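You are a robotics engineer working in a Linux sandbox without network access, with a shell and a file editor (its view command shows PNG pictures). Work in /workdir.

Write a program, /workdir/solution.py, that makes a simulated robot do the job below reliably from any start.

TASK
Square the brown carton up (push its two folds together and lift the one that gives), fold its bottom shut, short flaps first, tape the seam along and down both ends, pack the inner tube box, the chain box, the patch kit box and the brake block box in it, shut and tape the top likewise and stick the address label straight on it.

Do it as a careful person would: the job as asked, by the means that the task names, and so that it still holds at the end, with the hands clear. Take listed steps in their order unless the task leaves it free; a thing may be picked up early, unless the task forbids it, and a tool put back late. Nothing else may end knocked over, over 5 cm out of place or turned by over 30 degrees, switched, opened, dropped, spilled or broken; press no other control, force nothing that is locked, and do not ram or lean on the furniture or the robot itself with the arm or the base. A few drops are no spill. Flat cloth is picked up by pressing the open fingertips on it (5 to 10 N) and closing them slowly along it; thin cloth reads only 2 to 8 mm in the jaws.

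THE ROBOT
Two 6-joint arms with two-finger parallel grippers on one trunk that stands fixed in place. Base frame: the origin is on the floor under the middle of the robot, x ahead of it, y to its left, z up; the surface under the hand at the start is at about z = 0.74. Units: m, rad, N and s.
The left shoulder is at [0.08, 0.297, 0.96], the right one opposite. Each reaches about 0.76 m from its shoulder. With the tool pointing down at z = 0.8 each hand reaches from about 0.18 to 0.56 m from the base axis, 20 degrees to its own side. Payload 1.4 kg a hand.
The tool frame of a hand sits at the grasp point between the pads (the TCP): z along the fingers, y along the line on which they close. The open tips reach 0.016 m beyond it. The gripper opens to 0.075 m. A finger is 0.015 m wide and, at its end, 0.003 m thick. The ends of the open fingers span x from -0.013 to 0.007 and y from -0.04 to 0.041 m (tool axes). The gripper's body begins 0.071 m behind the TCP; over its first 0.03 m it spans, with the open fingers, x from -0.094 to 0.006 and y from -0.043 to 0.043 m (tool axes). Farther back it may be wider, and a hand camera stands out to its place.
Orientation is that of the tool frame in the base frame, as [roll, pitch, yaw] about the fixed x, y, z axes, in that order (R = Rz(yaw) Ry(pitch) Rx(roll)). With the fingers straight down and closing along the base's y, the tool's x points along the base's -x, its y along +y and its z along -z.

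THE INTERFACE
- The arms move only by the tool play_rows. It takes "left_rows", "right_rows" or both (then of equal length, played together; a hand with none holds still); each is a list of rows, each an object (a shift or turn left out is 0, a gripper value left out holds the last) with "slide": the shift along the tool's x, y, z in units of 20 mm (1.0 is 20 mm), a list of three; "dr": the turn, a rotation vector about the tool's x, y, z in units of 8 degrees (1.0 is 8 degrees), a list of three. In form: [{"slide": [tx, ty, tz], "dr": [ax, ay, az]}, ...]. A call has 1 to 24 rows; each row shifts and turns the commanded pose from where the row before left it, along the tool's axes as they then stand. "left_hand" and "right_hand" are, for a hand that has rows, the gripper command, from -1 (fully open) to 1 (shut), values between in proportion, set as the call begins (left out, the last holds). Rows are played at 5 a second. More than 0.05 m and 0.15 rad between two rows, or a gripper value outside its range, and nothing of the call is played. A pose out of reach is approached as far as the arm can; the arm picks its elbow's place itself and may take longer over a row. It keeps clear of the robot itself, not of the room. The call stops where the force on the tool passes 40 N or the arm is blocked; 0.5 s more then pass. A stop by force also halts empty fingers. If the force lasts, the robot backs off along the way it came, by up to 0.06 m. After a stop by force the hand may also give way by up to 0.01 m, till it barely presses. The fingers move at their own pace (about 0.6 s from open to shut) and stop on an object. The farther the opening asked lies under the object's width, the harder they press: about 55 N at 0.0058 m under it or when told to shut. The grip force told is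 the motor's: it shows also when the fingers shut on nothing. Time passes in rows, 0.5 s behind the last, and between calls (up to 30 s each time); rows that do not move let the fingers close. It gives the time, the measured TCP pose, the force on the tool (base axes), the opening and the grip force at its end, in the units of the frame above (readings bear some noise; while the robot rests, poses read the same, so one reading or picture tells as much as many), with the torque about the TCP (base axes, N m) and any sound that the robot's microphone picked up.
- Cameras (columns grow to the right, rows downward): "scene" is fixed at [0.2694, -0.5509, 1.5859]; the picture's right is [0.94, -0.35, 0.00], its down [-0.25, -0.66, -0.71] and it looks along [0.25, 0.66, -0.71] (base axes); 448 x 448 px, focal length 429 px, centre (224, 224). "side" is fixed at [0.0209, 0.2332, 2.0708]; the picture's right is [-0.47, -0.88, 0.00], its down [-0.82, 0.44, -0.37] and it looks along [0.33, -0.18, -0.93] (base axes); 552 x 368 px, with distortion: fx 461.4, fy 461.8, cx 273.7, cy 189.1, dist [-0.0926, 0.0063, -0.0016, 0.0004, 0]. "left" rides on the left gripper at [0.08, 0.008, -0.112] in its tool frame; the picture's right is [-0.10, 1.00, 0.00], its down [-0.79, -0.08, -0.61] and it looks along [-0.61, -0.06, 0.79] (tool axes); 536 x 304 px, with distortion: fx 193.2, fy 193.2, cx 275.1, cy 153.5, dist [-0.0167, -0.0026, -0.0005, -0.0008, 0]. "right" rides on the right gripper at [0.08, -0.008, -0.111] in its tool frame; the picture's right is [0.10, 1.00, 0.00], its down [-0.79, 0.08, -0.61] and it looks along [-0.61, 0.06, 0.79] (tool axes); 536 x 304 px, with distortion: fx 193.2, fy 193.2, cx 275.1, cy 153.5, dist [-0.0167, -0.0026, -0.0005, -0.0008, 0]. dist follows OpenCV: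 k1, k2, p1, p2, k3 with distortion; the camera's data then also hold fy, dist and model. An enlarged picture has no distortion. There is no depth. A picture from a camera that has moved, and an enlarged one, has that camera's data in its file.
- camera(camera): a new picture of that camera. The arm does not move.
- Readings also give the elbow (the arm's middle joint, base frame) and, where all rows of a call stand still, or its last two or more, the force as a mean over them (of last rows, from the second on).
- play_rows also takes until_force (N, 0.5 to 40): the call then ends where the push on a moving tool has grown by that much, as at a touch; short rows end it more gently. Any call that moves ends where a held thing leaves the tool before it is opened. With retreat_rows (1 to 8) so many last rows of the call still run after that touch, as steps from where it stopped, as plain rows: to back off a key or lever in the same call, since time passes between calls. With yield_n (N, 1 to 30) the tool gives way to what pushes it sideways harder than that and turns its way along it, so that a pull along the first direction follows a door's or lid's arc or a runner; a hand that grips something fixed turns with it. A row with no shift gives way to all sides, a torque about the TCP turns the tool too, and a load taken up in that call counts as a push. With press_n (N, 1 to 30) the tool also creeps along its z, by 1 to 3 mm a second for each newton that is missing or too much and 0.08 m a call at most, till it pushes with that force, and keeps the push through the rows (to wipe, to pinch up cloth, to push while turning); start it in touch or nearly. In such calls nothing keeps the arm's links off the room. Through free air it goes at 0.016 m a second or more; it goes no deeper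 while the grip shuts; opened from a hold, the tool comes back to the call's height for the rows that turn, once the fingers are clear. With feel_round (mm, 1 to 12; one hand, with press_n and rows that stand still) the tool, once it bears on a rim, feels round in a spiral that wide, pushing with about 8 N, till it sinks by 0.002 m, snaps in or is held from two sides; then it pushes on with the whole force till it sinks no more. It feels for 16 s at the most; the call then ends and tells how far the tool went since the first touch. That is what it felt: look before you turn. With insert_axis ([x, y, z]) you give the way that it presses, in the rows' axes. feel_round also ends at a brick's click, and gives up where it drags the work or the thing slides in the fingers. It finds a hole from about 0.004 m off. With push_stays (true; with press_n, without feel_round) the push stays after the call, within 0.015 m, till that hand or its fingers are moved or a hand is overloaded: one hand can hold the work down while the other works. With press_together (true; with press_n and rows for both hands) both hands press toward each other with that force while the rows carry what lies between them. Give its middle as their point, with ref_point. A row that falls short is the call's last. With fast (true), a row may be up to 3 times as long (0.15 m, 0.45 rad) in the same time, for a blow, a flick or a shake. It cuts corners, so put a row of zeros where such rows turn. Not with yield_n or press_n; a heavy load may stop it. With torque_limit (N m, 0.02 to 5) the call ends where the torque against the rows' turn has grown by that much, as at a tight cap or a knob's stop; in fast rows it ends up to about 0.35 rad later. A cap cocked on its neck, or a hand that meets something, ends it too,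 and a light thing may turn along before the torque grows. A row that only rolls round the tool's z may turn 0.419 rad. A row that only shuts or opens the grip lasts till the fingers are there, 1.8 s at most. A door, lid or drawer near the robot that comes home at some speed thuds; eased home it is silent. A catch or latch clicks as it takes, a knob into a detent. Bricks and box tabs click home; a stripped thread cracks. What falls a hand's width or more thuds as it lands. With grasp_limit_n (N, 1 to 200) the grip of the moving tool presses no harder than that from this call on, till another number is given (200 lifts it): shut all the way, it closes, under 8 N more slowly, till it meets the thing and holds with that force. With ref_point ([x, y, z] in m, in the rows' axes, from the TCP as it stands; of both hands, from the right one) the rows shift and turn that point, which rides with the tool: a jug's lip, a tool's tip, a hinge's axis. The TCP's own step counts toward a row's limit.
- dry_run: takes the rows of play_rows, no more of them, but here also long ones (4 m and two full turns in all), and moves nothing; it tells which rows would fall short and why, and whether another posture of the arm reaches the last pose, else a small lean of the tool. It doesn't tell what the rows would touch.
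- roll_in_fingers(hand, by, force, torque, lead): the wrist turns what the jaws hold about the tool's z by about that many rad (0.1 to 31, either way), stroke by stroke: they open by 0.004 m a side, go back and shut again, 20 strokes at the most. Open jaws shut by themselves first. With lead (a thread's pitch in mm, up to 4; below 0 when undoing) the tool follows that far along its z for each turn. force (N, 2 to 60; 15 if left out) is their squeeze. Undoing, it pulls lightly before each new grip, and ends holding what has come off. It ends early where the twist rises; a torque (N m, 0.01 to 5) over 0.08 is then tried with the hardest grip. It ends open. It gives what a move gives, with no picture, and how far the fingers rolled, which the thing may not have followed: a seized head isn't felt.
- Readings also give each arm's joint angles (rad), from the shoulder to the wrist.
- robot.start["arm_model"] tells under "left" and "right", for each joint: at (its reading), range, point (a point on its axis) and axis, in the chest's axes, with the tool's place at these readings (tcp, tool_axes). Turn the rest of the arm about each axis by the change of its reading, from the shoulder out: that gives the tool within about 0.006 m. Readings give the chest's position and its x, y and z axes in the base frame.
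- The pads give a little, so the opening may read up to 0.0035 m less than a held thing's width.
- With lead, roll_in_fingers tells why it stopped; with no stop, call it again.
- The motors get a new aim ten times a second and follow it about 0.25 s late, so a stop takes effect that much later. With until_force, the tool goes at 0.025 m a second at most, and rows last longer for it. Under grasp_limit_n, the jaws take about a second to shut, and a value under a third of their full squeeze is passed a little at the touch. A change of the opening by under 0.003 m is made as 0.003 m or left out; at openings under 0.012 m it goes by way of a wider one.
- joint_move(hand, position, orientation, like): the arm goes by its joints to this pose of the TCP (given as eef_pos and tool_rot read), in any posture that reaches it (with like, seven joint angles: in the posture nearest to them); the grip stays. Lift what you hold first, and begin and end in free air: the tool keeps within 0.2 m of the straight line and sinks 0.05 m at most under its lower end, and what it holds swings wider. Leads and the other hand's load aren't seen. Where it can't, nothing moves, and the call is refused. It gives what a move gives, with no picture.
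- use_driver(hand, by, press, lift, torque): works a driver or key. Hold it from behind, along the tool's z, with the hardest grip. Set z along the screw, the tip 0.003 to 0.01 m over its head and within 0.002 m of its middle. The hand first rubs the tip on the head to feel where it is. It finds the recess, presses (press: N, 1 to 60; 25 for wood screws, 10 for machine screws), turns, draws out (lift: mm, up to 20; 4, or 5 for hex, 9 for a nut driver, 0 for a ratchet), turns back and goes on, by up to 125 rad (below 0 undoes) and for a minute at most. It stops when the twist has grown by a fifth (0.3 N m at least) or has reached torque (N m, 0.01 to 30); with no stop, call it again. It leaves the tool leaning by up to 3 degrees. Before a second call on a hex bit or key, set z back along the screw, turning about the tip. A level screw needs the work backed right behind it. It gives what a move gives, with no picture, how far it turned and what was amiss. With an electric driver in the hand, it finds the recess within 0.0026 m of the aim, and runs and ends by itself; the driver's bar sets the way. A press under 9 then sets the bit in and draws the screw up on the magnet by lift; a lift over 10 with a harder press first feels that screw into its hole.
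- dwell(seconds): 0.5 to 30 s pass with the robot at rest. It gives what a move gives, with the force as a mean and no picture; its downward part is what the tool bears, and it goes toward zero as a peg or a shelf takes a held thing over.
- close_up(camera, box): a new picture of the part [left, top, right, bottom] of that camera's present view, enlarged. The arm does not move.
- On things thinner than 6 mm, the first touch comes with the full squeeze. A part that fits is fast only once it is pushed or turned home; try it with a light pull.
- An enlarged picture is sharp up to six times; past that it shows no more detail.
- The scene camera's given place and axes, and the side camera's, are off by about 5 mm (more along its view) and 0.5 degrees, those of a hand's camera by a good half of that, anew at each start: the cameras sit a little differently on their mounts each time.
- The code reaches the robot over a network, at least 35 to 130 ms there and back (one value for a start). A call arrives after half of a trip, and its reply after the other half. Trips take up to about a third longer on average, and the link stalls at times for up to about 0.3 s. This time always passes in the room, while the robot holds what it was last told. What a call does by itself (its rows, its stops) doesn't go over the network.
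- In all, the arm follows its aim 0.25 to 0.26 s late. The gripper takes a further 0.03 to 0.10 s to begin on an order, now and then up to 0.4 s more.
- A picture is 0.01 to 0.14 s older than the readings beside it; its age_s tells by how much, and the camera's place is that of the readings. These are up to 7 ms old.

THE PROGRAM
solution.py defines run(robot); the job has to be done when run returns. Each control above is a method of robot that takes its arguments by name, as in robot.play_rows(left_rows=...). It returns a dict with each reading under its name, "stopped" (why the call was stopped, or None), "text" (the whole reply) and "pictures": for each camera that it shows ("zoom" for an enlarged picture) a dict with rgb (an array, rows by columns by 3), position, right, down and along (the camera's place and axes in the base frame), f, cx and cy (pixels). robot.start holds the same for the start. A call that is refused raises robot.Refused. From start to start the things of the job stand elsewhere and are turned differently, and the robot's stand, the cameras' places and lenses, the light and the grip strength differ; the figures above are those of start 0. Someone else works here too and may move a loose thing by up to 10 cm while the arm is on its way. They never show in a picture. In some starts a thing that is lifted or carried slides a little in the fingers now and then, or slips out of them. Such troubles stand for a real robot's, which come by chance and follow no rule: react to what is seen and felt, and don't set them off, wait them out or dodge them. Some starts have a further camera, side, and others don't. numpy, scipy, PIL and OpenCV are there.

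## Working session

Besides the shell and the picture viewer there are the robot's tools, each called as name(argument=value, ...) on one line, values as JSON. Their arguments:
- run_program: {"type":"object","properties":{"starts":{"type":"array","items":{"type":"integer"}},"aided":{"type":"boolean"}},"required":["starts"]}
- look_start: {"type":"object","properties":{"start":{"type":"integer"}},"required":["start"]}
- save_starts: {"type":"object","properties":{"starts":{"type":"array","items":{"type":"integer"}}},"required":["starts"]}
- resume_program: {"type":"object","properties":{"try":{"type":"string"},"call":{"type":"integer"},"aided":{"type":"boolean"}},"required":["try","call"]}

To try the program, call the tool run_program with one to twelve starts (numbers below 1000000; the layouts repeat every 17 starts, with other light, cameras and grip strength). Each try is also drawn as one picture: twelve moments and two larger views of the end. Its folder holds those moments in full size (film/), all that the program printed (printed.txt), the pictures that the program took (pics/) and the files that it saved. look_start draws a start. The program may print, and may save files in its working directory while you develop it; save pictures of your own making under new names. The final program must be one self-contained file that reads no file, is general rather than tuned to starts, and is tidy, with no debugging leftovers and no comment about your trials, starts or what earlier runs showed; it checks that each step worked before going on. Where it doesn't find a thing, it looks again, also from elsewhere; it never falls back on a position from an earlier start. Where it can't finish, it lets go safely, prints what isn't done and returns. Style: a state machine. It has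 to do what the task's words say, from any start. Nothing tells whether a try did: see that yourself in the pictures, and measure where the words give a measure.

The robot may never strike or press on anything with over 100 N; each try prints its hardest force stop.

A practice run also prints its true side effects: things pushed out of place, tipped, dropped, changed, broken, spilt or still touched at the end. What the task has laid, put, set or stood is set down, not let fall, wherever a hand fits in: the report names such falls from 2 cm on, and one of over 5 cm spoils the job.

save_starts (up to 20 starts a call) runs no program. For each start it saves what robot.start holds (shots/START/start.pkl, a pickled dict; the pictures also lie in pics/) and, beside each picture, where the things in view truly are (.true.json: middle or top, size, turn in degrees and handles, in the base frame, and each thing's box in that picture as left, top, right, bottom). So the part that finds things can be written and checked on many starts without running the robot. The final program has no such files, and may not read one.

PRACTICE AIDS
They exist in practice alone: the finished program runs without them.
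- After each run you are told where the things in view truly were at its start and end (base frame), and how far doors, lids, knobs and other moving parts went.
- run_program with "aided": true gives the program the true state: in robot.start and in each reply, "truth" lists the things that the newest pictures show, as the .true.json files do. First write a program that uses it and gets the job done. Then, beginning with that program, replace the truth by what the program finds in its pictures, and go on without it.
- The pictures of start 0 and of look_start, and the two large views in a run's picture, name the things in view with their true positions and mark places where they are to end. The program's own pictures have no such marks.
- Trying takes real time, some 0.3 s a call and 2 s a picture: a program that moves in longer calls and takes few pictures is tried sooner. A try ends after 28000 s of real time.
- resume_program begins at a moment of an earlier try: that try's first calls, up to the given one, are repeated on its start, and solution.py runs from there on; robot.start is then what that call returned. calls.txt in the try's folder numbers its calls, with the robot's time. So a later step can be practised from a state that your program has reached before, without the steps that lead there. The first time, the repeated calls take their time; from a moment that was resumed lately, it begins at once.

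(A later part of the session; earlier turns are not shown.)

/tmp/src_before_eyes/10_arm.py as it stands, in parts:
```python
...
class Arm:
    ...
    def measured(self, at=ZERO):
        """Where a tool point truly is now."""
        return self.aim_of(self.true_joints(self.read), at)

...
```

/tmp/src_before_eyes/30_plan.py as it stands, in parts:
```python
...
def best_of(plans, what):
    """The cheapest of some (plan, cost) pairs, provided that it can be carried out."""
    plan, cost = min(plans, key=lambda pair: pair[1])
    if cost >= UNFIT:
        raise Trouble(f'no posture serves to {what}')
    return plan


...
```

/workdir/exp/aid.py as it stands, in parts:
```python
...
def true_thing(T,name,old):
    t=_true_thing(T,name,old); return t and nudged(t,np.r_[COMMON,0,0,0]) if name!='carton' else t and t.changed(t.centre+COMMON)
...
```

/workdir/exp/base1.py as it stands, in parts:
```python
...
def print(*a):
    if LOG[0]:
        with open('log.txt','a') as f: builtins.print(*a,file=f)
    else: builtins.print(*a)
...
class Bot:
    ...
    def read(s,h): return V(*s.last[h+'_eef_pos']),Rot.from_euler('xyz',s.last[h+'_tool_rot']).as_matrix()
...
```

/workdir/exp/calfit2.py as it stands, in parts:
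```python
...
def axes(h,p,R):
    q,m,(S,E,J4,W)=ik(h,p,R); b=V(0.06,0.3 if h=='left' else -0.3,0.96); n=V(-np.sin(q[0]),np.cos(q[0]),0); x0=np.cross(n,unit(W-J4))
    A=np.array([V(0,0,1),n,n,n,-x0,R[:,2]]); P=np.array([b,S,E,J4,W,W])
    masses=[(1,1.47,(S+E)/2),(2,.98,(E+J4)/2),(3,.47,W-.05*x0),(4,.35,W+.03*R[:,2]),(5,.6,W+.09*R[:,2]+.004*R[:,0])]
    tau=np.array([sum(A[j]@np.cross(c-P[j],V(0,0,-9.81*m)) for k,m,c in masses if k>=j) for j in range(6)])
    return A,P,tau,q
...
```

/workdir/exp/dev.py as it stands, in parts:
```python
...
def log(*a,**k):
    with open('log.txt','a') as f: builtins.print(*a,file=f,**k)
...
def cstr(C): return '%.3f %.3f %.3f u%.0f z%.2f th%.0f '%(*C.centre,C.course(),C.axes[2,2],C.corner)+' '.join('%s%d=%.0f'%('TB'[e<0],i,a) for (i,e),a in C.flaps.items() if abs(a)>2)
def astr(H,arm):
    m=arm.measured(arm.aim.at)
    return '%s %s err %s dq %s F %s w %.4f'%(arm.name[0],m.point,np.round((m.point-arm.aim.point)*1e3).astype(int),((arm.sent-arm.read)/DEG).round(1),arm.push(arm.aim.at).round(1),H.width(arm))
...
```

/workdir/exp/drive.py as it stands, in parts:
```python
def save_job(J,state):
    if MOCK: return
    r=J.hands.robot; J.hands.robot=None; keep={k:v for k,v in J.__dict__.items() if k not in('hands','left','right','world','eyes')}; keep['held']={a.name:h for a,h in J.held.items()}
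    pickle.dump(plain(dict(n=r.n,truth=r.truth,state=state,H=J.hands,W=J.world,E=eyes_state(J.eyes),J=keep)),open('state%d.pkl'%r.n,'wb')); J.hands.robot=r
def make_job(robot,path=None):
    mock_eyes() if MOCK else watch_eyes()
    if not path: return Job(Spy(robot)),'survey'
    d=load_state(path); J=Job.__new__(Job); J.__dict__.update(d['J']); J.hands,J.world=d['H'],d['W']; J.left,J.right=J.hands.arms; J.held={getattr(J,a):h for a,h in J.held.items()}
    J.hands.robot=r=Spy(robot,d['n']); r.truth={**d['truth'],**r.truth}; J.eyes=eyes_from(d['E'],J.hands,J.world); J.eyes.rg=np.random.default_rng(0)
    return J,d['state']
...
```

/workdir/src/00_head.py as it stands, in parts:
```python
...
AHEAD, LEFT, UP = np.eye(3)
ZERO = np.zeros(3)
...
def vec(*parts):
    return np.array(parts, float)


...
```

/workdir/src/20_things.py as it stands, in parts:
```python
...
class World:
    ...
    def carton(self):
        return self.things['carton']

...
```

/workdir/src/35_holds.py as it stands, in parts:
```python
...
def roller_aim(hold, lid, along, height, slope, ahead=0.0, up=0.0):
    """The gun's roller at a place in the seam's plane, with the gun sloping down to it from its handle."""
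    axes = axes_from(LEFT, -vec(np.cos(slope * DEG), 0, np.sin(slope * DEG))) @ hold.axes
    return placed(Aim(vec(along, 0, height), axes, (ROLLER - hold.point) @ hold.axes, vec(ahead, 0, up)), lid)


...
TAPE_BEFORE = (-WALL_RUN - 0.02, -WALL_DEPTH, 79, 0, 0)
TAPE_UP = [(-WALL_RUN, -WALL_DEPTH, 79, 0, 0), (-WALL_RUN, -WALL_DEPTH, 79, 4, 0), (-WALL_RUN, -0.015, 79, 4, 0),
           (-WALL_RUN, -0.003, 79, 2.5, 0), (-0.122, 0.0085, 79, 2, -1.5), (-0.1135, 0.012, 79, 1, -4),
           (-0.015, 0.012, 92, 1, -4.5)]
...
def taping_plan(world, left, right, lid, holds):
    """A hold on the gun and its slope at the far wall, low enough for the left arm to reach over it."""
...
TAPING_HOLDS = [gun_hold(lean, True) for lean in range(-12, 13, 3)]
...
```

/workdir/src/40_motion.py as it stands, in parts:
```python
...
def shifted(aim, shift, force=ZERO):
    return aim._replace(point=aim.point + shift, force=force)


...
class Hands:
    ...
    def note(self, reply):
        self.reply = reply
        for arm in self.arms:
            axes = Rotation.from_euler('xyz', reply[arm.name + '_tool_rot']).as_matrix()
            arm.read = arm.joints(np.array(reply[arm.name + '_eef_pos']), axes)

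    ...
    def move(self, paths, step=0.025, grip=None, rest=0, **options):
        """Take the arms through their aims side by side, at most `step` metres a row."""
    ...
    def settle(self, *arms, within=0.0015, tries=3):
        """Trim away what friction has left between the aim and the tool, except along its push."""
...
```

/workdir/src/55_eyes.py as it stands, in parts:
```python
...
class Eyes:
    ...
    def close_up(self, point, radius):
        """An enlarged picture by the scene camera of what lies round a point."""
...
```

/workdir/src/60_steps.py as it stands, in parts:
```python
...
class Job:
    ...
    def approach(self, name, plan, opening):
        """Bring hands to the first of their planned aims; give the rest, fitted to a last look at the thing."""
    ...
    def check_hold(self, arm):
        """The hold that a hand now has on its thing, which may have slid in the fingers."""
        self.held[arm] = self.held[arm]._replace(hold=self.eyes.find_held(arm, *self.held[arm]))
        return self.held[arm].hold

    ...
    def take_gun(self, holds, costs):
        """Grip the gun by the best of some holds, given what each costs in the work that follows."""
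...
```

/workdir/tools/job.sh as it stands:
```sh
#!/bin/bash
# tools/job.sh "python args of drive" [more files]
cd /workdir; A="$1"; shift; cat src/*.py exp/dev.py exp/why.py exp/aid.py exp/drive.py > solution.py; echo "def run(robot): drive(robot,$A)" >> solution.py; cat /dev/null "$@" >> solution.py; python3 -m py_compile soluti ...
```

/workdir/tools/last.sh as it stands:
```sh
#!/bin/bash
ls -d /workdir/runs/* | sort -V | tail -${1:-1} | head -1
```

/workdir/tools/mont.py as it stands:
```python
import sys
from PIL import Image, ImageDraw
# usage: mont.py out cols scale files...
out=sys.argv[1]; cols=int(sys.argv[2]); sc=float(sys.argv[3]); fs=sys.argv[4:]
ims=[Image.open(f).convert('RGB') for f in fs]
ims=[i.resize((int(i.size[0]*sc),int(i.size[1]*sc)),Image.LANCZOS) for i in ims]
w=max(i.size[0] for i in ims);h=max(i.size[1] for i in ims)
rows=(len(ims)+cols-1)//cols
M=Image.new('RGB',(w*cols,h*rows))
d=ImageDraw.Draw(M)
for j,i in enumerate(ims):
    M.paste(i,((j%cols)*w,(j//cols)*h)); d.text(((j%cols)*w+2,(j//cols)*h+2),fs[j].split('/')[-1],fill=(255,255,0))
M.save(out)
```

```bash
cd /workdir; P=runs/094_start100/pics; python3 tools/mont.py view/a.png 2 0.9 $P/439_zoom.png $P/440_left.png $P/452_zoom.png $P/453_left.png; python3 - <<EOF
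from PIL import Image
print(Image.open('view/a.png').size)
EOF
```

```text
(964, 806)
```

View /workdir/view/a.png

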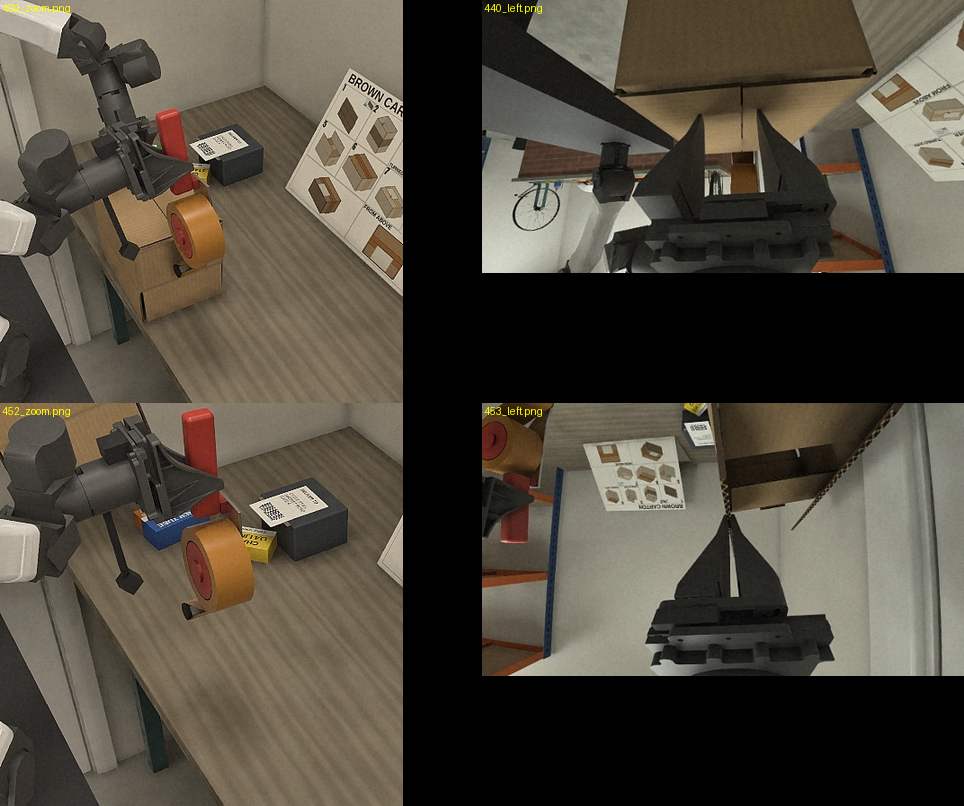

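```bash
cd /workdir; ls runs/094_start100/film; cat exp/aid.py | head -120
```

```text
00_0s.png
01_25s.png
02_47s.png
03_91s.png
04_138s.png
05_176s.png
06_224s.png
07_279s.png
08_348s.png
09_472s.png
10_593s.png
11_728s.png
# ---- dev: mock eyes, and logging of the real ones against the truth
import json,os,sys
HYBRID=False; RECS=[]
TRUE_NAME={'gun':'red tape gun','label':'address label','feeder':'label feeder','sign':'carton leaflet'}
def mock_eyes():
    def survey(s):
        H,W=s.hands,s.world; n=int(os.environ.get('LAY',14)); L=json.load(open('/workdir/exp/layouts.json'))[str(n%17)]; rg=s.rg=np.random.default_rng(n); T=W.things
        for a in H.arms:
            a.offset=rg.normal(0,1,6)*vec(.8,.5,.6,3,1.6,3)*DEG; q=a.joints(vec(.4,.2*a.side,.85),DOWN); a.shift=ZERO; a.shift=a.chain(q).position-a.chain(q+a.offset).position; H.restart(a)
        x,y,u=L['carton']; c=Carton(ZERO,turn(UP,u+90)@np.array([[0,0,1.],[1,0,0],[0,1,0]]),2).resting(); s.surveyed=T['carton']=c.changed(c.centre+vec(x,y,TABLE)-flat_frame(c).centre)
        T['gun']=Block(vec(*L['gun'][:2],.769),turn(UP,L['gun'][2]),GUN_HALF)
        for n,b in zip(SLOTS,L['boxes']): T[n]=Block(vec(*b[:2],TABLE+SLOTS[n].half[2]),turn(UP,b[2]),SLOTS[n].half)
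        T['label']=Block(vec(*L['label'][:2],.815),turn(UP,L['label'][2]+90),LABEL_HALF); T['feeder']=moved(Block(vec(0.026, 0, -0.039),LEVEL,FEEDER_HALF),ORIGIN,T['label'])
        W.table_edge=L['edge']; a,b,m=L['sign']; A=turn(UP,-np.arcsin((a-b)/.42)/DEG)@turn(LEFT,35)
        T['sign']=Block(vec((a+b)/2,m,TABLE)+.16*A[:,2],A,SIGN_HALF); W.walls=[Block(vec(.4,y+.61,1),LEVEL,vec(1,.1,1),.03),Block(vec(.4,y-.79,1),LEVEL,vec(1,.1,1))]
        for a in H.arms: H.travel(a,a.raised(),W.everything())
    def find(s,name,*e):
        s.world.things[name]=t=e[0] if e else s.world.things[name]; who=sys._getframe(1).f_code.co_name
        if who=='approach' and s.rg.random()<float(os.environ.get('PUSH',0)) and name not in('label','gun') and sys._getframe(2).f_code.co_name not in('pinch','tape'):
            for _ in range(50):
                u=nudged(t,np.r_[heading(s.rg.uniform(0,360))*s.rg.uniform(.04,.1),0,0,s.rg.uniform(-30,30)])
                if s.world.has_room_for(u) if name=='carton' else u.centre[0]>s.world.table_edge+.05 and clearance(corners_of(u),0,s.world.all_but(name))>.01:
                    s.world.things[name]=t=u; log('   pushed',name,u.centre,round(bearing(u.axes[:,0])),sys._getframe(2).f_code.co_name); break
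        return t
    Eyes.survey=survey; Eyes.find=find; Eyes.find_held=lambda s,arm,name,hold,thing:hold; Eyes.shoot=Eyes.close_up=lambda *a:None; Eyes.glance=lambda *a:[]
    Eyes.sight=lambda s,name,g,*a:Sighting(g[0],1*(name!='label'),0); Eyes.tape_shows=lambda *a:True
    def width(H,a):
        f=sys._getframe(1)
        while f and f.f_code.co_name not in('take_gun','pinch','take_box','let_go'): f=f.f_back
        n=f and f.f_code.co_name
        return {'take_gun':.022,'pinch':.0026}.get(n) or (2*f.f_locals['half'][1] if n=='take_box' else .04 if len(a.cargo) else a.opening)
    Hands.width=width
def true_thing(T,name,old):
    t=_true_thing(T,name,old); return t and nudged(t,np.r_[COMMON,0,0,0]) if name!='carton' else t and t.changed(t.centre+COMMON)
COMMON=np.zeros(3)
def _true_thing(T,name,old):
    if name=='carton': return true_carton(T,old) if any('brown carton' in k for k in T) else None
    t=T.get(TRUE_NAME.get(name,name))
    return t and old._replace(centre=vec(*t['centre']),axes=turn(UP,t['yaw']+90*(name=='label')))
def errors(name,a,b):
    "text and size of the error of a against the true b"
    per={'gun':360,'feeder':90}.get(name,180); d=(a.centre-b.centre)*1e3; u=wrap(bearing(a.axes[:,0])-bearing(b.axes[:,0]),per); txt='%+.0f %+.0f %+.0f yaw%+.1f'%(*d,u); size=norm(d)+abs(u)*1.5
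    if name=='carton':
        f=[(k,a.flaps[k]-b.flaps[k]) for k in a.flaps]; txt+=' th%+.0f '%(a.corner-b.corner)+' '.join('%s%d%+.0f'%('TB'[k[1]<0],k[0],e) for k,e in f if abs(e)>2.5)
        size=max(size,2*abs(a.corner-b.corner),*[abs(e)*(.3 if b.flaps[k]>80 and k[0] in SHORT_SIDES else 1) for k,e in f])
    return txt,size
def watch_eyes():
    pinit,sight,held=Picture.__init__,Eyes.sight,Eyes.find_held
    def _pinit(s,camera,data,hands):
        pinit(s,camera,data,hands); s.raw=(camera.name,hands.robot.n,{k:v for k,v in data.items() if k!='rgb'},{k:v for k,v in hands.reply.items() if k.endswith(('eef_pos','tool_rot','gripper_width'))})
    def record(s,kind,name,pictures,**more):
        RECS.append(plain(dict(kind=kind,name=name,n=s.hands.robot.n,pictures=[p.raw for p in pictures],world=s.world,truth=dict(s.hands.robot.now),eyes=eyes_state(s),arms=[copy(a) for a in s.hands.arms],**more)))
        with open('finds.pkl','ab') as f: pickle.dump(RECS.pop(),f)
    def _sight(s,name,guesses,pictures,*a):
        t=time.process_time(); r=sight(s,name,guesses,pictures,*a); who=[f.name for f in traceback.extract_stack()[:-1] if f.name not in('find','approach','seek')][-1]
        if name=='sign' and s.hands.robot.now: COMMON[:2]=(s.world.carton.centre-true_carton(s.hands.robot.now,s.world.carton).centre)[:2]; log('common',COMMON*1e3,'edge %.3f wall %.3f'%(s.world.table_edge,s.world.walls[1].centre[1]-.1),*[(a.offset/DEG).round(1) for a in s.hands.arms])
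        record(s,'sight',name,pictures,guesses=list(guesses),args=a,who=who); true=true_thing(s.hands.robot.now,name,guesses[0]); txt,size=errors(name,r.thing,true) if true else ('',0)
        if who!='take_in' or name!='sign' and(size>8 or not r.trusted()): log('#%d %s %s'%(s.hands.robot.n,who,name),cstr(true or r.thing) if name=='carton' else '%s %.0f'%(r.thing.centre,bearing(r.thing.axes[:,0])),'| off %.0f'%(1e3*apart(guesses[0],r.thing)),'%s %.2f/%.2f %.0fs'%(''.join(p.camera.name[0] for p in pictures[:4]),*r[1:],time.process_time()-t),txt,'<<<<%.0f'%size if size>8 else '')
        if HYBRID and true and (size>20 or not r.trusted()) and name not in('sign','label','feeder'): return Sighting(true,1,0)
        return r
    def _held(s,arm,name,hold,thing):
        glance=s.glance; P=[]; s.glance=lambda *a:P.extend(glance(*a)) or P
        try: new=held(s,arm,name,hold,thing)
        finally: del s.glance
        record(s,'held',name,P,arm=arm.name,hold=hold,thing=thing); t=s.hands.robot.now.get(TRUE_NAME.get(name,name)); a,b=(pose_held(arm,h,thing) for h in(hold,new))
        log('#%d held %s slid %s %s'%(s.hands.robot.n,name,((new.point-hold.point)@hold.axes*1e3).round(),(rotation_vector(hold.axes.T@new.axes)/DEG).round(1)),*(['%s tilt%+.1f |'%(errors(name,p,true_thing(s.hands.robot.now,name,p))[0],np.arccos(min(1,p.axes[2,2]))/DEG-t['tilt']) for p in(a,b)] if t else []))
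        return hold if HYBRID and t and norm(a.centre-t['centre'])<norm(b.centre-t['centre'])-.002 else new
    Picture.__init__=_pinit; Eyes.sight=_sight; Eyes.find_held=_held
def eyes_state(E): return dict(cams={c.name:(c.mount,c.error,c.tint) for c in E.cameras.values()},first=E.first[None].raw,common=COMMON.copy(),surveyed=E.surveyed)
def eyes_from(d,H,W):
    COMMON[:]=d.get('common',vec(-.006,.003,0)); E=Eyes.__new__(Eyes); E.hands,E.world,E.surveyed,E.cameras=H,W,d['surveyed'],{}
    for arm in(None,)+H.arms:
        c=E.cameras[arm]=Camera.__new__(Camera); c.arm=arm; c.name=arm.name if arm else 'scene'; c.mount,c.error,c.tint=d['cams'][c.name]
    data=d['first'][2]; E.first={None:Picture(E.cameras[None],dict(data,rgb=np.zeros((round(2*data['cy']),round(2*data['cx']),3),np.uint8)),H)}
    return E
```

```bash
cd /workdir; cat exp/dev.py | head -70; cat > exp/e50.py <<'EOF'
def run(robot):
    J,st=make_job(robot,'/workdir/runs/094_start100/state375.pkl'); self=J
    hands, world, left, right = self.hands, self.world, self.left, self.right
    def roll(*places): return [roller_aim(hold, world.carton.lid(), *place) for place in places]
    def look(tag):
        lid=world.carton.lid(); J.eyes.close_up(lid.centre-.07*lid.axes[:,0],.11); c=true_thing(robot_.now,'carton',world.carton); L=c.lid()
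        g=robot_.now.get('red tape gun'); log(tag,'#%d'%robot_.n,cstr(c),'\n   ',astr(hands,right),'\n    roller in true lid frame',((right.measured(right.aim.at).point-L.centre)@L.axes*1e3).round(),'gun',g and ((vec(*g['centre'])-L.centre)@L.axes*1e3).round(),g and (g['yaw'],g['tilt']))
    robot_=hands.robot
    self.take_gun(TAPING_HOLDS, [taping_plan(world, left, right, world.carton.lid(), [hold])[1] for hold in TAPING_HOLDS])
    hold = self.held[right].hold
    hands.move({right: shifted(right.aim, 0.08 * UP)}, step=0.015)
    self.approach('carton', lambda carton: {right: roll(TAPE_BEFORE)}, None)
    hold, slope = best_of([taping_plan(world, left, right, world.carton.lid(), [self.check_hold(right)])], 'tape the seam')
    hands.move({right: roll(TAPE_BEFORE)}); hands.settle(right); look('before'); save_job(J,'tape')
    for p in TAPE_UP[:-1]+[(-.08,.012,83,1,-4.5),(-.05,.012,87,1,-4.5),TAPE_UP[-1]]:
        hands.move({right: roll(p)}, step=0.007); look(str(p))
    hands.move({left: [shifted(left.aim, ZERO), shifted(left.aim, 0.006 * UP)]}, step=0.004); look('left up 6')
    hands.move({left: [shifted(left.aim, 0.01 * UP)]}, step=0.004); look('left up 16')
EOF
tools/job.sh None exp/e50.py
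```

```text
# ---- dev helpers
import pickle, builtins, traceback, time
np.set_printoptions(precision=3, suppress=True, linewidth=170)
def log(*a,**k):
    with open('log.txt','a') as f: builtins.print(*a,file=f,**k)
class Spy:
    def __init__(s,robot,n=0):
        s.r=robot; s.start=robot.start; s.Refused=robot.Refused; s.n=n; s.truth={}; s.now={}; s.see(robot.start)
    def see(s,r):
        if r.get('truth'): s.now={**({} if 'left_eef_pos' in r else s.now),**{t['name']:t for t in r['truth']}}; s.truth.update(s.now)
    def __getattr__(s,name):
        def f(**k):
            s.n+=1
            try: r=getattr(s.r,name)(**k)
            except s.Refused as e: log('   #%d refused'%s.n,e); raise
            s.see(r)
            known=('time_s','left_','right_','chest','left joints','right joints','stops so far','hardest press','stopped')
            ex=[l for l in r['text'].split('\n') if l and not l.startswith(known) and 'times; it has' not in l and l!='taken']
            if (ex or r['stopped']) and name!='dry_run': log('   #%d'%s.n,r['stopped'],ex)
            return r
        return f
NAMES=('left','back','right','front')
def true_carton(T,C):
    th=C.corner; fl={}
    for n in('left','right'):
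        if 'brown carton %s wall'%n in T: th=T['brown carton %s wall'%n]['now']
    if 'brown carton back wall' in T: th=180-T['brown carton back wall']['now']
    for i,n in enumerate(NAMES):
        for e,en in((TOP,'top'),(BOTTOM,'bottom')):
            t=T.get('brown carton %s %s flap'%(n,en))
            if t: fl[i,e]=t['now']
    mk=lambda x:C.changed(x[:3],rotation(x[3:])@C.axes,th,fl)
    def res(x):
        c=mk(x); o=[]
        for i,n in enumerate(NAMES):
            t=T.get('brown carton'+('' if n=='front' else ' %s wall'%n))
            if t: o+=list(c.wall(i).centre-t['centre'])
            for e,en in((TOP,'top'),(BOTTOM,'bottom')):
                t=T.get('brown carton %s %s flap'%(n,en))
                if t: o+=list(c.hinge(i,e)-t['pivot'])
        return np.r_[o,1e-4*x[3:],1e-4*(x[:3]-C.centre)]
    best=None
    for x0 in(ZERO,vec(0,1.5,0),vec(0,-1.5,0),vec(3,0,0),vec(0,0,3)):
        r=least_squares(res,np.r_[C.centre,x0])
        if best is None or r.cost<best.cost: best=r
        if r.cost<1e-4: break
    return mk(best.x)
def cstr(C): return '%.3f %.3f %.3f u%.0f z%.2f th%.0f '%(*C.centre,C.course(),C.axes[2,2],C.corner)+' '.join('%s%d=%.0f'%('TB'[e<0],i,a) for (i,e),a in C.flaps.items() if abs(a)>2)
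def astr(H,arm):
    m=arm.measured(arm.aim.at)
    return '%s %s err %s dq %s F %s w %.4f'%(arm.name[0],m.point,np.round((m.point-arm.aim.point)*1e3).astype(int),((arm.sent-arm.read)/DEG).round(1),arm.push(arm.aim.at).round(1),H.width(arm))
MOCK=False
class Unp(pickle.Unpickler):
    def find_class(s,m,n):
        return globals()[n] if n in globals() and not m.startswith(('numpy','scipy','builtins','collections')) else super().find_class(m,n)
def plain(o):
    "strip our classes, so that pickle need not import this module"
    t=type(o)
    if t.__name__ in globals() and globals()[t.__name__] is t and t.__module__==plain.__module__:
        return ('#',t.__name__,plain(tuple(o)) if isinstance(o,tuple) else plain(o.__dict__))
    if t is dict: return {k:plain(v) for k,v in o.items()}
    if t in(list,tuple): return t(plain(v) for v in o)
    return o
def rich(o):
    t=type(o)
    if t is tuple and len(o)==3 and isinstance(o[0],str) and o[0]=='#':
        c=globals()[o[1]]
        if issubclass(c,tuple): return c(*rich(o[2]))
        x=c.__new__(c); x.__dict__.update(rich(o[2]))
        if o[1]=='Hands': x.arms=(x.left,x.right)
```

resume_program(try="094_start100", call=375, aided=true)

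```text
start 100: the program ran to its end; ended at 706 s after 49 calls; force stops 0; side effects: spares gun is still touched; picture: runs/095_start100/film.png
truly, at the start (base frame, m): brown carton middle [0.5, -0.09, 0.742], turned -90.0 degrees; inner tube box middle [0.452, 0.116, 0.761], turned 168.0 degrees; brown carton inside top [0.455, -0.09, 0.823], turned -90.0 degrees; chain box middle [0.586, 0.09, 0.755], turned 106.0 degrees; patch kit box middle [0.56, 0.218, 0.752], turned -93.0 degrees; brake block box middle [0.494, 0.295, 0.755], turned 16.0 degrees; address label middle [0.675, 0.14, 0.815], turned -90.0 degrees; brown carton left bottom flap middle [0.413, -0.06, 0.748], turned to 0.0 degrees (shut 90.0, open 0.0); brown carton front bottom flap middle [0.409, -0.09, 0.742], turned to 0.0 degrees (shut 90.0, open 0.0); brown carton back bottom flap middle [0.409, -0.25, 0.751], turned to 0.0 degrees (shut 90.0, open 0.0); brown carton left wall middle [0.5, -0.06, 0.748], turned to 2.0 degrees (shut 90.0, open 0.0); brown carton right bottom flap middle [0.413, -0.28, 0.745], turned to -0.0 degrees (shut 90.0, open 0.0); brown carton back wall middle [0.5, -0.25, 0.751], turned to 178.0 degrees (shut 90.0, open 0.0); brown carton right wall middle [0.5, -0.28, 0.745], turned to 2.0 degrees (shut 90.0, open 0.0); brown carton left top flap middle [0.587, -0.06, 0.748], turned to 0.0 degrees (shut 90.0, open 0.0); brown carton front top flap middle [0.591, -0.09, 0.742], turned to 0.0 degrees (shut 90.0, open 0.0)
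truly, at the end (base frame, m): brown carton middle [0.326, -0.082, 0.871], turned -93.0 degrees; inner tube box middle [0.512, 0.214, 0.761], turned 159.0 degrees; brown carton inside top [0.408, -0.086, 0.916], turned -93.0 degrees; chain box middle [0.599, 0.146, 0.755], turned 142.0 degrees; patch kit box middle [0.578, 0.253, 0.752], turned -111.0 degrees; brake block box middle [0.494, 0.295, 0.755], turned 16.0 degrees; address label middle [0.675, 0.14, 0.815], turned -90.0 degrees; brown carton left bottom flap middle [0.411, -0.016, 0.918], turned to 90.0 degrees (shut 90.0, open 0.0); red tape gun middle [0.402, -0.153, 1.075], turned 58.0 degrees; brown carton left wall middle [0.413, 0.025, 0.871], turned to 89.4 degrees (shut 90.0, open 0.0); brown carton front bottom flap middle [0.367, -0.084, 0.922], turned to 90.3 degrees (shut 90.0, open 0.0); brown carton back bottom flap middle [0.449, -0.09, 0.922], turned to 90.3 degrees (shut 90.0, open 0.0); brown carton back wall middle [0.49, -0.092, 0.871], turned to 90.6 degrees (shut 90.0, open 0.0); brown carton right bottom flap middle [0.405, -0.158, 0.918], turned to 90.0 degrees (shut 90.0, open 0.0); brown carton left top flap middle [0.413, 0.025, 0.784], turned to -0.2 degrees (shut 90.0, open 0.0); brown carton front top flap middle [0.325, -0.082, 0.78], turned to -1.1 degrees (shut 90.0, open 0.0)
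truly, parts that move: brown carton left bottom flap turns from 90 (shut) to 0 (open) degrees: 0 at the start, 0 to 114.4 on the way, 90 at the end; brown carton front bottom flap turns from 90 (shut) to 0 (open) degrees: 0 at the start, -1.5 to 90.3 on the way, 90.3 at the end; brown carton back bottom flap turns from 90 (shut) to 0 (open) degrees: 0 at the start, -1.9 to 90.3 on the way, 90.3 at the end; brown carton left wall turns from 90 (shut) to 0 (open) degrees: 2 at the start, 2 to 135 on the way, 89.4 at the end; brown carton right bottom flap turns from 90 (shut) to 0 (open) degrees: -0 at the start, -0.1 to 108.4 on the way, 90 at the end; brown carton back wall turns from 90 (shut) to 0 (open) degrees: 178 at the start, 45 to 178 on the way, 90.6 at the end; brown carton right wall turns from 90 (shut) to 0 (open) degrees: 2 at the start, 2 to 135 on the way, 89.3 at the end; brown carton left top flap turns from 90 (shut) to 0 (open) degrees: 0 at the start, -0.3 to 0.3 on the way, -0.2 at the end
```

```bash
cd /workdir; R=$(tools/last.sh); cut -c1-200 $R/log.txt; ls $R/pics/*zoom.png | tail -12 | tr '\n' ' '; python3 tools/mont.py view/a.png 4 0.7 $(ls $R/pics/*zoom.png | tail -12)
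```

```text
#384 take_gun gun [ 0.473 -0.585  0.769] 26 | off 10 slr 0.51/0.02 1s -12 +2 +0 yaw+0.1 <<<<12
#397 run carton 0.408 -0.087 0.871 u87 z-1.00 th89 B0=90 T1=5 B1=90 T2=-3 B2=90 B3=90 | off 2 sl 3.37/0.09 1s -5 +5 -1 yaw+0.4 th-1 T0-11 <<<<11
#400 held gun slid [-3.  0.  0.] [-0.  -0.2  0.1] -5 +1 +0 yaw-10.1 tilt-1.7 | -5 -0 -3 yaw-11.4 tilt-1.9 |
before #402 0.408 -0.087 0.871 u87 z-1.00 th89 B0=90 T1=5 B1=90 T2=-3 B2=90 B3=90 
    r [ 0.396 -0.226  0.879] err [0 1 2] dq [-0.3 -0.  -0.5 -2.7  1.5 -0.6] F [ 7.4 -0.3 -5.6] w 0.0218 
    roller in true lid frame [-140.    5.  -44.] gun [-162.    1.  106.] (-80.0, 92)
(-0.1255, -0.045, 79, 0, 0) #404 0.408 -0.087 0.871 u87 z-1.00 th89 B0=90 T1=5 B1=90 T2=-3 B2=90 B3=90 
    r [ 0.394 -0.214  0.874] err [-3 -7 -3] dq [ 0.1  0.2 -0.8 -4.7 -0.1 -0.8] F [-0.9  0.1  2.7] w 0.0218 
    roller in true lid frame [-127.    7.  -49.] gun [-147.    1.  102.] (-86.0, 91)
   #405 None ['heard: rip']
(-0.1255, -0.045, 79, 4, 0) #406 0.408 -0.087 0.871 u87 z-1.00 th89 B0=90 T1=5 B1=90 T2=-3 B2=90 B3=90 
    r [ 0.398 -0.209  0.88 ] err [ 1 -2  3] dq [ 0.1 -0.2 -0.7 -6.7  4.5  6.2] F [ 6.4  4.4 -3.9] w 0.0218 
    roller in true lid frame [-123.    4.  -43.] gun [-148.    1.  107.] (-83.0, 92)
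   #407 None ['heard: rip']
(-0.1255, -0.015, 79, 4, 0) #408 0.408 -0.087 0.871 u87 z-1.00 th89 B0=90 T1=5 B1=90 T2=-3 B2=90 B3=90 
    r [ 0.399 -0.209  0.911] err [ 1 -2  3] dq [ 0.4 -0.1 -0.9 -4.3  4.1  6. ] F [-0.4  4.9 -0.1] w 0.0218 
    roller in true lid frame [-123.    3.  -13.] gun [-148.    1.  138.] (-81.0, 92)
(-0.1255, -0.003, 79, 2.5, 0) #410 0.408 -0.087 0.871 u87 z-1.00 th89 B0=90 T1=5 B1=90 T2=-3 B2=90 B3=90 
    r [ 0.403 -0.2    0.929] err [6 7 9] dq [-0.  -0.  -0.7 -1.9  1.8  1.3] F [ 1.2  1.4 -1.6] w 0.0218 
    roller in true lid frame [-114.   -1.    5.] gun [-144.   -0.  156.] (-70.0, 94)
(-0.122, 0.0085, 79, 2, -1.5) #412 0.408 -0.087 0.871 u87 z-1.00 th89 B0=90 T1=5 B1=90 T2=-3 B2=90 B3=90 
    r [ 0.399 -0.194  0.931] err [1 9 0] dq [-0.1  0.2 -0.7 -0.6  0.7  0.1] F [ 0.2  0.5 -1.4] w 0.0218 
    roller in true lid frame [-108.    4.    8.] gun [-136.    0.  159.] (-77.0, 92)
   #413 None ['heard: rip']
(-0.1135, 0.012, 79, 1, -4) #414 0.408 -0.087 0.871 u87 z-1.00 th89 B0=90 T1=5 B1=90 T2=-3 B2=90 B3=90 
    r [ 0.394 -0.19   0.93 ] err [-4  5 -4] dq [-0.   0.8 -0.2  1.2 -0.4 -1.2] F [ 2.2 -0.6 -4.5] w 0.0218 
    roller in true lid frame [-104.    9.    7.] gun [-129.    1.  160.] (-82.0, 91)
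   #415 None ['heard: rip']
(-0.08, 0.012, 83, 1, -4.5) #416 0.408 -0.087 0.871 u87 z-1.00 th89 B0=90 T1=5 B1=90 T2=-3 B2=90 B3=90 
    r [ 0.396 -0.161  0.93 ] err [-3  1 -5] dq [ 0.2  0.9 -0.5  0.6 -0.8  0.7] F [-1.2  0.7 -2.2] w 0.0218 
    roller in true lid frame [-74.   8.   6.] gun [-109.    1.  158.] (-78.0, 92)
   #417 None ['heard: rip']
(-0.05, 0.012, 87, 1, -4.5) #418 0.408 -0.087 0.871 u87 z-1.00 th89 B0=90 T1=5 B1=90 T2=-3 B2=90 B3=90 
    r [ 0.397 -0.131  0.93 ] err [-3  1 -5] dq [ 0.   0.6 -0.3  0.9 -0.1  0.6] F [ 1.7  0.8 -4.3] w 0.0218 
    roller in true lid frame [-45.   8.   6.] gun [-89.   2. 156.] (-63.0, 92)
   #419 None ['heard: rip']
(-0.015, 0.012, 92, 1, -4.5) #420 0.408 -0.087 0.871 u87 z-1.00 th89 B0=90 T1=5 B1=90 T2=-3 B2=90 B3=90 
    r [ 0.398 -0.096  0.93 ] err [-3  1 -5] dq [ 0.2  0.7 -0.3  0.8 -0.3 -0.1] F [ 1.   0.5 -3.5] w 0.0218 
    roller in true lid frame [-10.   9.   6.] gun [-67.   2. 151.] (54.0, 92)
left up 6 #422 0.408 -0.087 0.871 u87 z-1.00 th89 B0=90 T1=5 B1=90 T2=-3 B2=90 B3=90 
    r [ 0.399 -0.094  0.93 ] err [-3  3 -5] dq [ 0.2  0.7 -0.3  0.8 -0.3 -0.7] F [ 0.3  0.2 -2.9] w 0.0218 
    roller in true lid frame [-8.  9.  6.] gun [-66.   1. 151.] (58.0, 92)
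left up 16 #424 0.408 -0.087 0.871 u87 z-1.00 th89 B0=90 T1=5 B1=90 T2=-3 B2=90 B3=90 
    r [ 0.398 -0.094  0.93 ] err [-3  3 -5] dq [ 0.1  0.7 -0.3  0.8 -0.2 -0.6] F [ 0.8  0.3 -3.2] w 0.0218 
    roller in true lid frame [-7.  9.  6.] gun [-66.   2. 151.] (58.0, 92)
/workdir/runs/095_start100/pics/448_zoom.png /workdir/runs/095_start100/pics/450_zoom.png /workdir/runs/095_start100/pics/452_zoom.png /workdir/runs/095_start100/pics/454_zoom.png /workdir/runs/095_start100/pics/456_zoom.png /workdir/runs/095_start100/pics/458_zoom.png /workdir/runs/095_start100/pics/460_zoom.png /workdir/runs/095_start100/pics/462_zoom.png /workdir/runs/095_start100/pics/464_zoom.png /workdir/runs/095_start100/pics/466_zoom.png /workdir/runs/095_start100/pics/468_zoom.png /workdir/runs/095_start100/pics/470_zoom.png 
```

View /workdir/view/a.png

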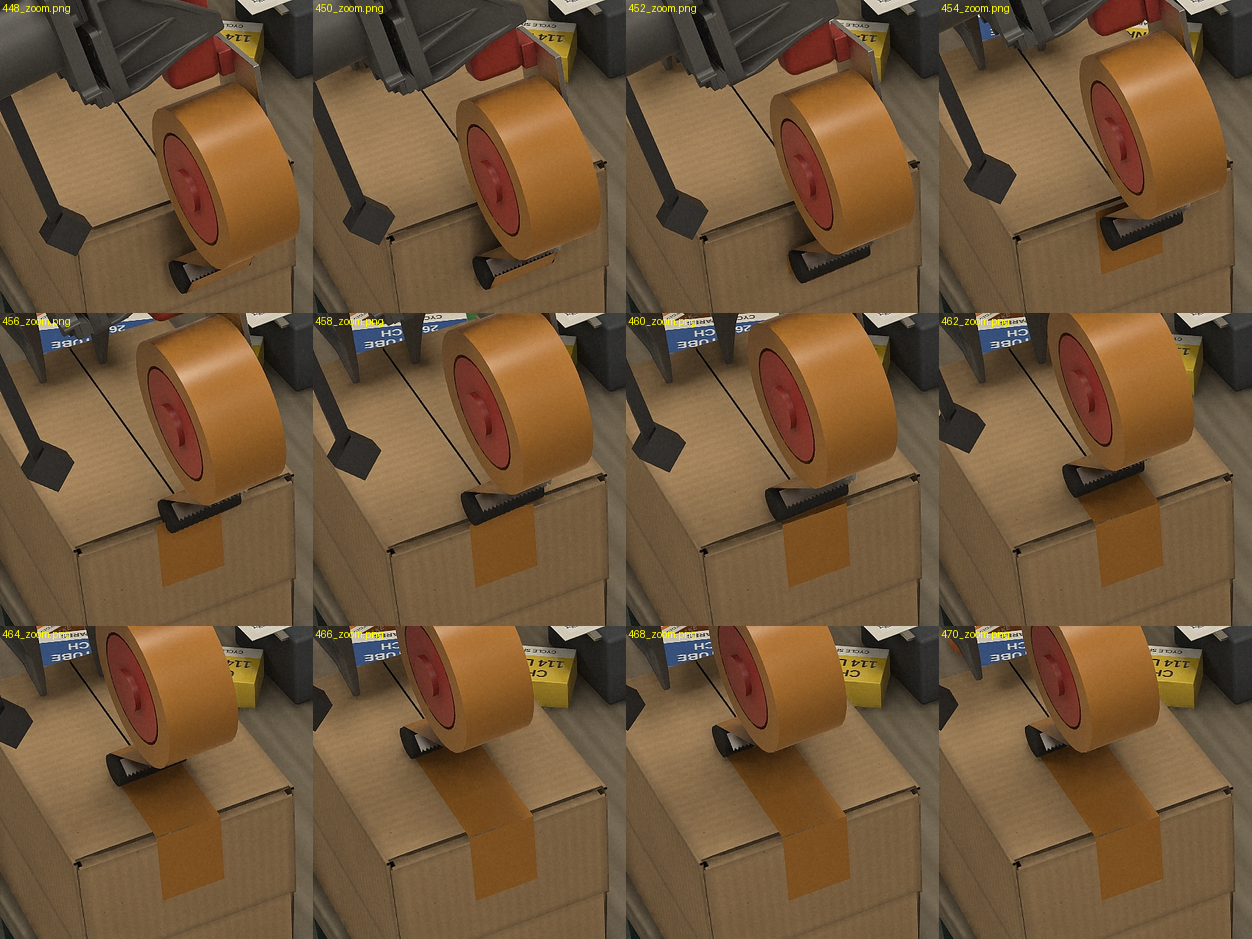

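```bash
cd /workdir; python3 - <<'EOF'
s=open('exp/e50.py').read()
a=s.index("    for p in TAPE_UP[:-1]"); b=s.index("    hands.move({left: [shifted(left.aim, ZERO)")
s=s[:a]+"    hands.move({right: roll(*TAPE_UP)}, step=0.007); look('up')\n"+s[b:]
s=s.replace("look('before'); save_job(J,'tape')","")
open('exp/e51.py','w').write(s)
EOF
tools/job.sh None exp/e51.py; diff <(sed -n 1,2330p runs/094_start100/solution.py) <(sed -n 1,2330p solution.py) | head
```

```text
(no output)
```

resume_program(try="094_start100", call=375, aided=true)

```text
start 100: the program ran to its end; ended at 701 s after 34 calls; force stops 0; side effects: spares gun is still touched; picture: runs/096_start100/film.png
truly, at the start (base frame, m): brown carton middle [0.5, -0.09, 0.742], turned -90.0 degrees; inner tube box middle [0.452, 0.116, 0.761], turned 168.0 degrees; brown carton inside top [0.455, -0.09, 0.823], turned -90.0 degrees; chain box middle [0.586, 0.09, 0.755], turned 106.0 degrees; patch kit box middle [0.56, 0.218, 0.752], turned -93.0 degrees; brake block box middle [0.494, 0.295, 0.755], turned 16.0 degrees; address label middle [0.675, 0.14, 0.815], turned -90.0 degrees; brown carton left bottom flap middle [0.413, -0.06, 0.748], turned to 0.0 degrees (shut 90.0, open 0.0); brown carton front bottom flap middle [0.409, -0.09, 0.742], turned to 0.0 degrees (shut 90.0, open 0.0); brown carton back bottom flap middle [0.409, -0.25, 0.751], turned to 0.0 degrees (shut 90.0, open 0.0); brown carton left wall middle [0.5, -0.06, 0.748], turned to 2.0 degrees (shut 90.0, open 0.0); brown carton right bottom flap middle [0.413, -0.28, 0.745], turned to -0.0 degrees (shut 90.0, open 0.0); brown carton back wall middle [0.5, -0.25, 0.751], turned to 178.0 degrees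 (shut 90.0, open 0.0); brown carton right wall middle [0.5, -0.28, 0.745], turned to 2.0 degrees (shut 90.0, open 0.0); brown carton left top flap middle [0.587, -0.06, 0.748], turned to 0.0 degrees (shut 90.0, open 0.0); brown carton front top flap middle [0.591, -0.09, 0.742], turned to 0.0 degrees (shut 90.0, open 0.0)
truly, at the end (base frame, m): brown carton middle [0.326, -0.082, 0.871], turned -93.0 degrees; inner tube box middle [0.512, 0.214, 0.761], turned 159.0 degrees; brown carton inside top [0.408, -0.086, 0.916], turned -93.0 degrees; chain box middle [0.599, 0.146, 0.755], turned 142.0 degrees; patch kit box middle [0.578, 0.253, 0.752], turned -111.0 degrees; brake block box middle [0.494, 0.295, 0.755], turned 16.0 degrees; address label middle [0.675, 0.14, 0.815], turned -90.0 degrees; brown carton left bottom flap middle [0.411, -0.016, 0.918], turned to 90.0 degrees (shut 90.0, open 0.0); red tape gun middle [0.4, -0.157, 1.075], turned 64.0 degrees; brown carton left wall middle [0.413, 0.025, 0.871], turned to 89.4 degrees (shut 90.0, open 0.0); brown carton front bottom flap middle [0.367, -0.084, 0.922], turned to 90.3 degrees (shut 90.0, open 0.0); brown carton back bottom flap middle [0.449, -0.09, 0.922], turned to 90.3 degrees (shut 90.0, open 0.0); brown carton back wall middle [0.489, -0.092, 0.871], turned to 90.6 degrees (shut 90.0, open 0.0); brown carton right bottom flap middle [0.405, -0.158, 0.918], turned to 90.0 degrees (shut 90.0, open 0.0); brown carton front top flap middle [0.325, -0.082, 0.78], turned to -1.0 degrees (shut 90.0, open 0.0); brown carton right wall middle [0.403, -0.199, 0.871], turned to 89.4 degrees (shut 90.0, open 0.0)
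truly, parts that move: brown carton left bottom flap turns from 90 (shut) to 0 (open) degrees: 0 at the start, 0 to 90 on the way, 90 at the end; brown carton front bottom flap turns from 90 (shut) to 0 (open) degrees: 0 at the start, 0 to 90.3 on the way, 90.3 at the end; brown carton back bottom flap turns from 90 (shut) to 0 (open) degrees: 0 at the start, 0 to 90.3 on the way, 90.3 at the end; brown carton left wall turns from 90 (shut) to 0 (open) degrees: 2 at the start, 2 to 89.4 on the way, 89.4 at the end; brown carton right bottom flap turns from 90 (shut) to 0 (open) degrees: -0 at the start, -0 to 90 on the way, 90 at the end; brown carton back wall turns from 90 (shut) to 0 (open) degrees: 178 at the start, 90.6 to 178 on the way, 90.6 at the end; brown carton right wall turns from 90 (shut) to 0 (open) degrees: 2 at the start, 2 to 89.4 on the way, 89.4 at the end; brown carton left top flap turns from 90 (shut) to 0 (open) degrees: 0 at the start, 0 to 0 on the way, 0 at the end
```

```bash
cd /workdir; R=$(tools/last.sh); cut -c1-200 $R/log.txt; sed -n 376,420p $R/calls.txt | tr '\n' ';'; echo;  sed -n 376,405p runs/094_start100/calls.txt | tr '\n' ';'
```

```text
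#382 take_gun gun [ 0.474 -0.586  0.769] 26 | off 9 slr 0.52/0.02 1s -11 +1 +0 yaw+0.3 <<<<12
#395 run carton 0.408 -0.087 0.871 u87 z-1.00 th89 T0=-11 B0=90 T1=2 B1=90 T2=-3 B2=90 B3=90 | off 2 sl 3.31/0.10 1s -5 +5 -1 yaw+0.4 th-1 T1+3 
#398 held gun slid [-8.  1. -1.] [0.1 0.  0.4] -4 +8 +3 yaw-8.3 tilt-1.8 | -1 +5 -4 yaw-8.1 tilt-1.8 |
   #403 None ['heard: rip, rip, rip, rip']
   #404 None ['heard: rip']
up #405 0.408 -0.087 0.871 u87 z-1.00 th89 T0=-11 B0=90 T1=2 B1=90 T2=-3 B2=90 B3=90 
    r [ 0.399 -0.097  0.929] err [-3  0 -6] dq [ 0.2  0.2  0.1  0.5 -0.5  0.1] F [-1.1  0.4 -1.8] w 0.0218 
    roller in true lid frame [-10.   8.   5.] gun [-70.   4. 152.] (57.0, 91)
left up 6 #407 0.407 -0.087 0.871 u87 z-1.00 th89 T0=-11 B0=90 T1=2 B1=90 T2=-3 B2=90 B3=90 
    r [ 0.399 -0.095  0.929] err [-3  2 -6] dq [ 0.1  0.2  0.   0.6 -0.2 -0.4] F [-0.8  0.2 -1.9] w 0.0218 
    roller in true lid frame [-8.  8.  5.] gun [-70.   4. 151.] (64.0, 91)
left up 16 #409 0.408 -0.087 0.871 u87 z-1.00 th89 T0=-11 B0=90 T1=5 B1=90 T2=-3 B2=90 B3=90 
    r [ 0.399 -0.095  0.929] err [-3  2 -6] dq [ 0.1  0.2  0.   0.6 -0.2 -0.4] F [-0.8  0.2 -1.9] w 0.0218 
    roller in true lid frame [-8.  8.  5.] gun [-70.   4. 151.] (64.0, 91)
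376 658.0 s play_rows;377 659.8 s play_rows;378 661.4 s play_rows;379 662.2 s play_rows;380 662.3 s close_up;381 662.5 s camera;382 662.6 s camera;383 665.0 s play_rows;384 666.0 s play_rows;385 666.8 s play_rows;386 667.8 s play_rows;387 669.5 s play_rows;388 671.3 s play_rows;389 677.5 s play_rows;390 681.9 s play_rows;391 682.7 s play_rows;392 683.5 s play_rows;393 684.3 s play_rows;394 684.4 s close_up;395 684.5 s camera;396 685.4 s close_up;397 685.5 s camera;398 685.6 s camera;399 686.9 s play_rows;400 687.7 s play_rows;401 688.5 s play_rows;402 689.4 s play_rows;403 695.0 s play_rows;404 696.4 s play_rows;405 696.5 s close_up;406 699.5 s play_rows;407 699.6 s close_up;408 700.9 s play_rows;409 701.0 s close_up;
376 658.9 s play_rows;377 660.7 s play_rows;378 662.3 s play_rows;379 663.1 s play_rows;380 664.0 s play_rows;381 664.9 s play_rows;382 665.1 s close_up;383 665.2 s camera;384 665.3 s camera;385 667.7 s play_rows;386 669.4 s play_rows;387 671.2 s play_rows;388 677.3 s play_rows;389 681.5 s play_rows;390 682.4 s play_rows;391 683.2 s play_rows;392 684.0 s play_rows;393 684.1 s close_up;394 684.2 s camera;395 685.1 s close_up;396 685.3 s camera;397 685.4 s camera;398 686.6 s play_rows;399 687.4 s play_rows;400 688.2 s play_rows;401 689.0 s play_rows;402 694.5 s play_rows;403 695.4 s play_rows;404 697.9 s play_rows;405 699.6 s play_rows;
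```

```bash
cd /workdir; cat > exp/e52.py <<'EOF'
def run(robot):
    J,st=make_job(robot,'/workdir/runs/094_start100/state375.pkl'); hands=J.hands; hands.note(robot.start); world=J.world
    lid=world.carton.lid(); J.eyes.close_up(lid.centre-.07*lid.axes[:,0],.11); c=true_thing(hands.robot.now,'carton',world.carton); L=c.lid(); g=hands.robot.now.get('red tape gun')
    log(cstr(c),g and ((vec(*g['centre'])-L.centre)@L.axes*1e3).round(),g); J.eyes.close_up(lid.centre,.25)
EOF
tools/job.sh None exp/e52.py
```

```text
(no output)
```

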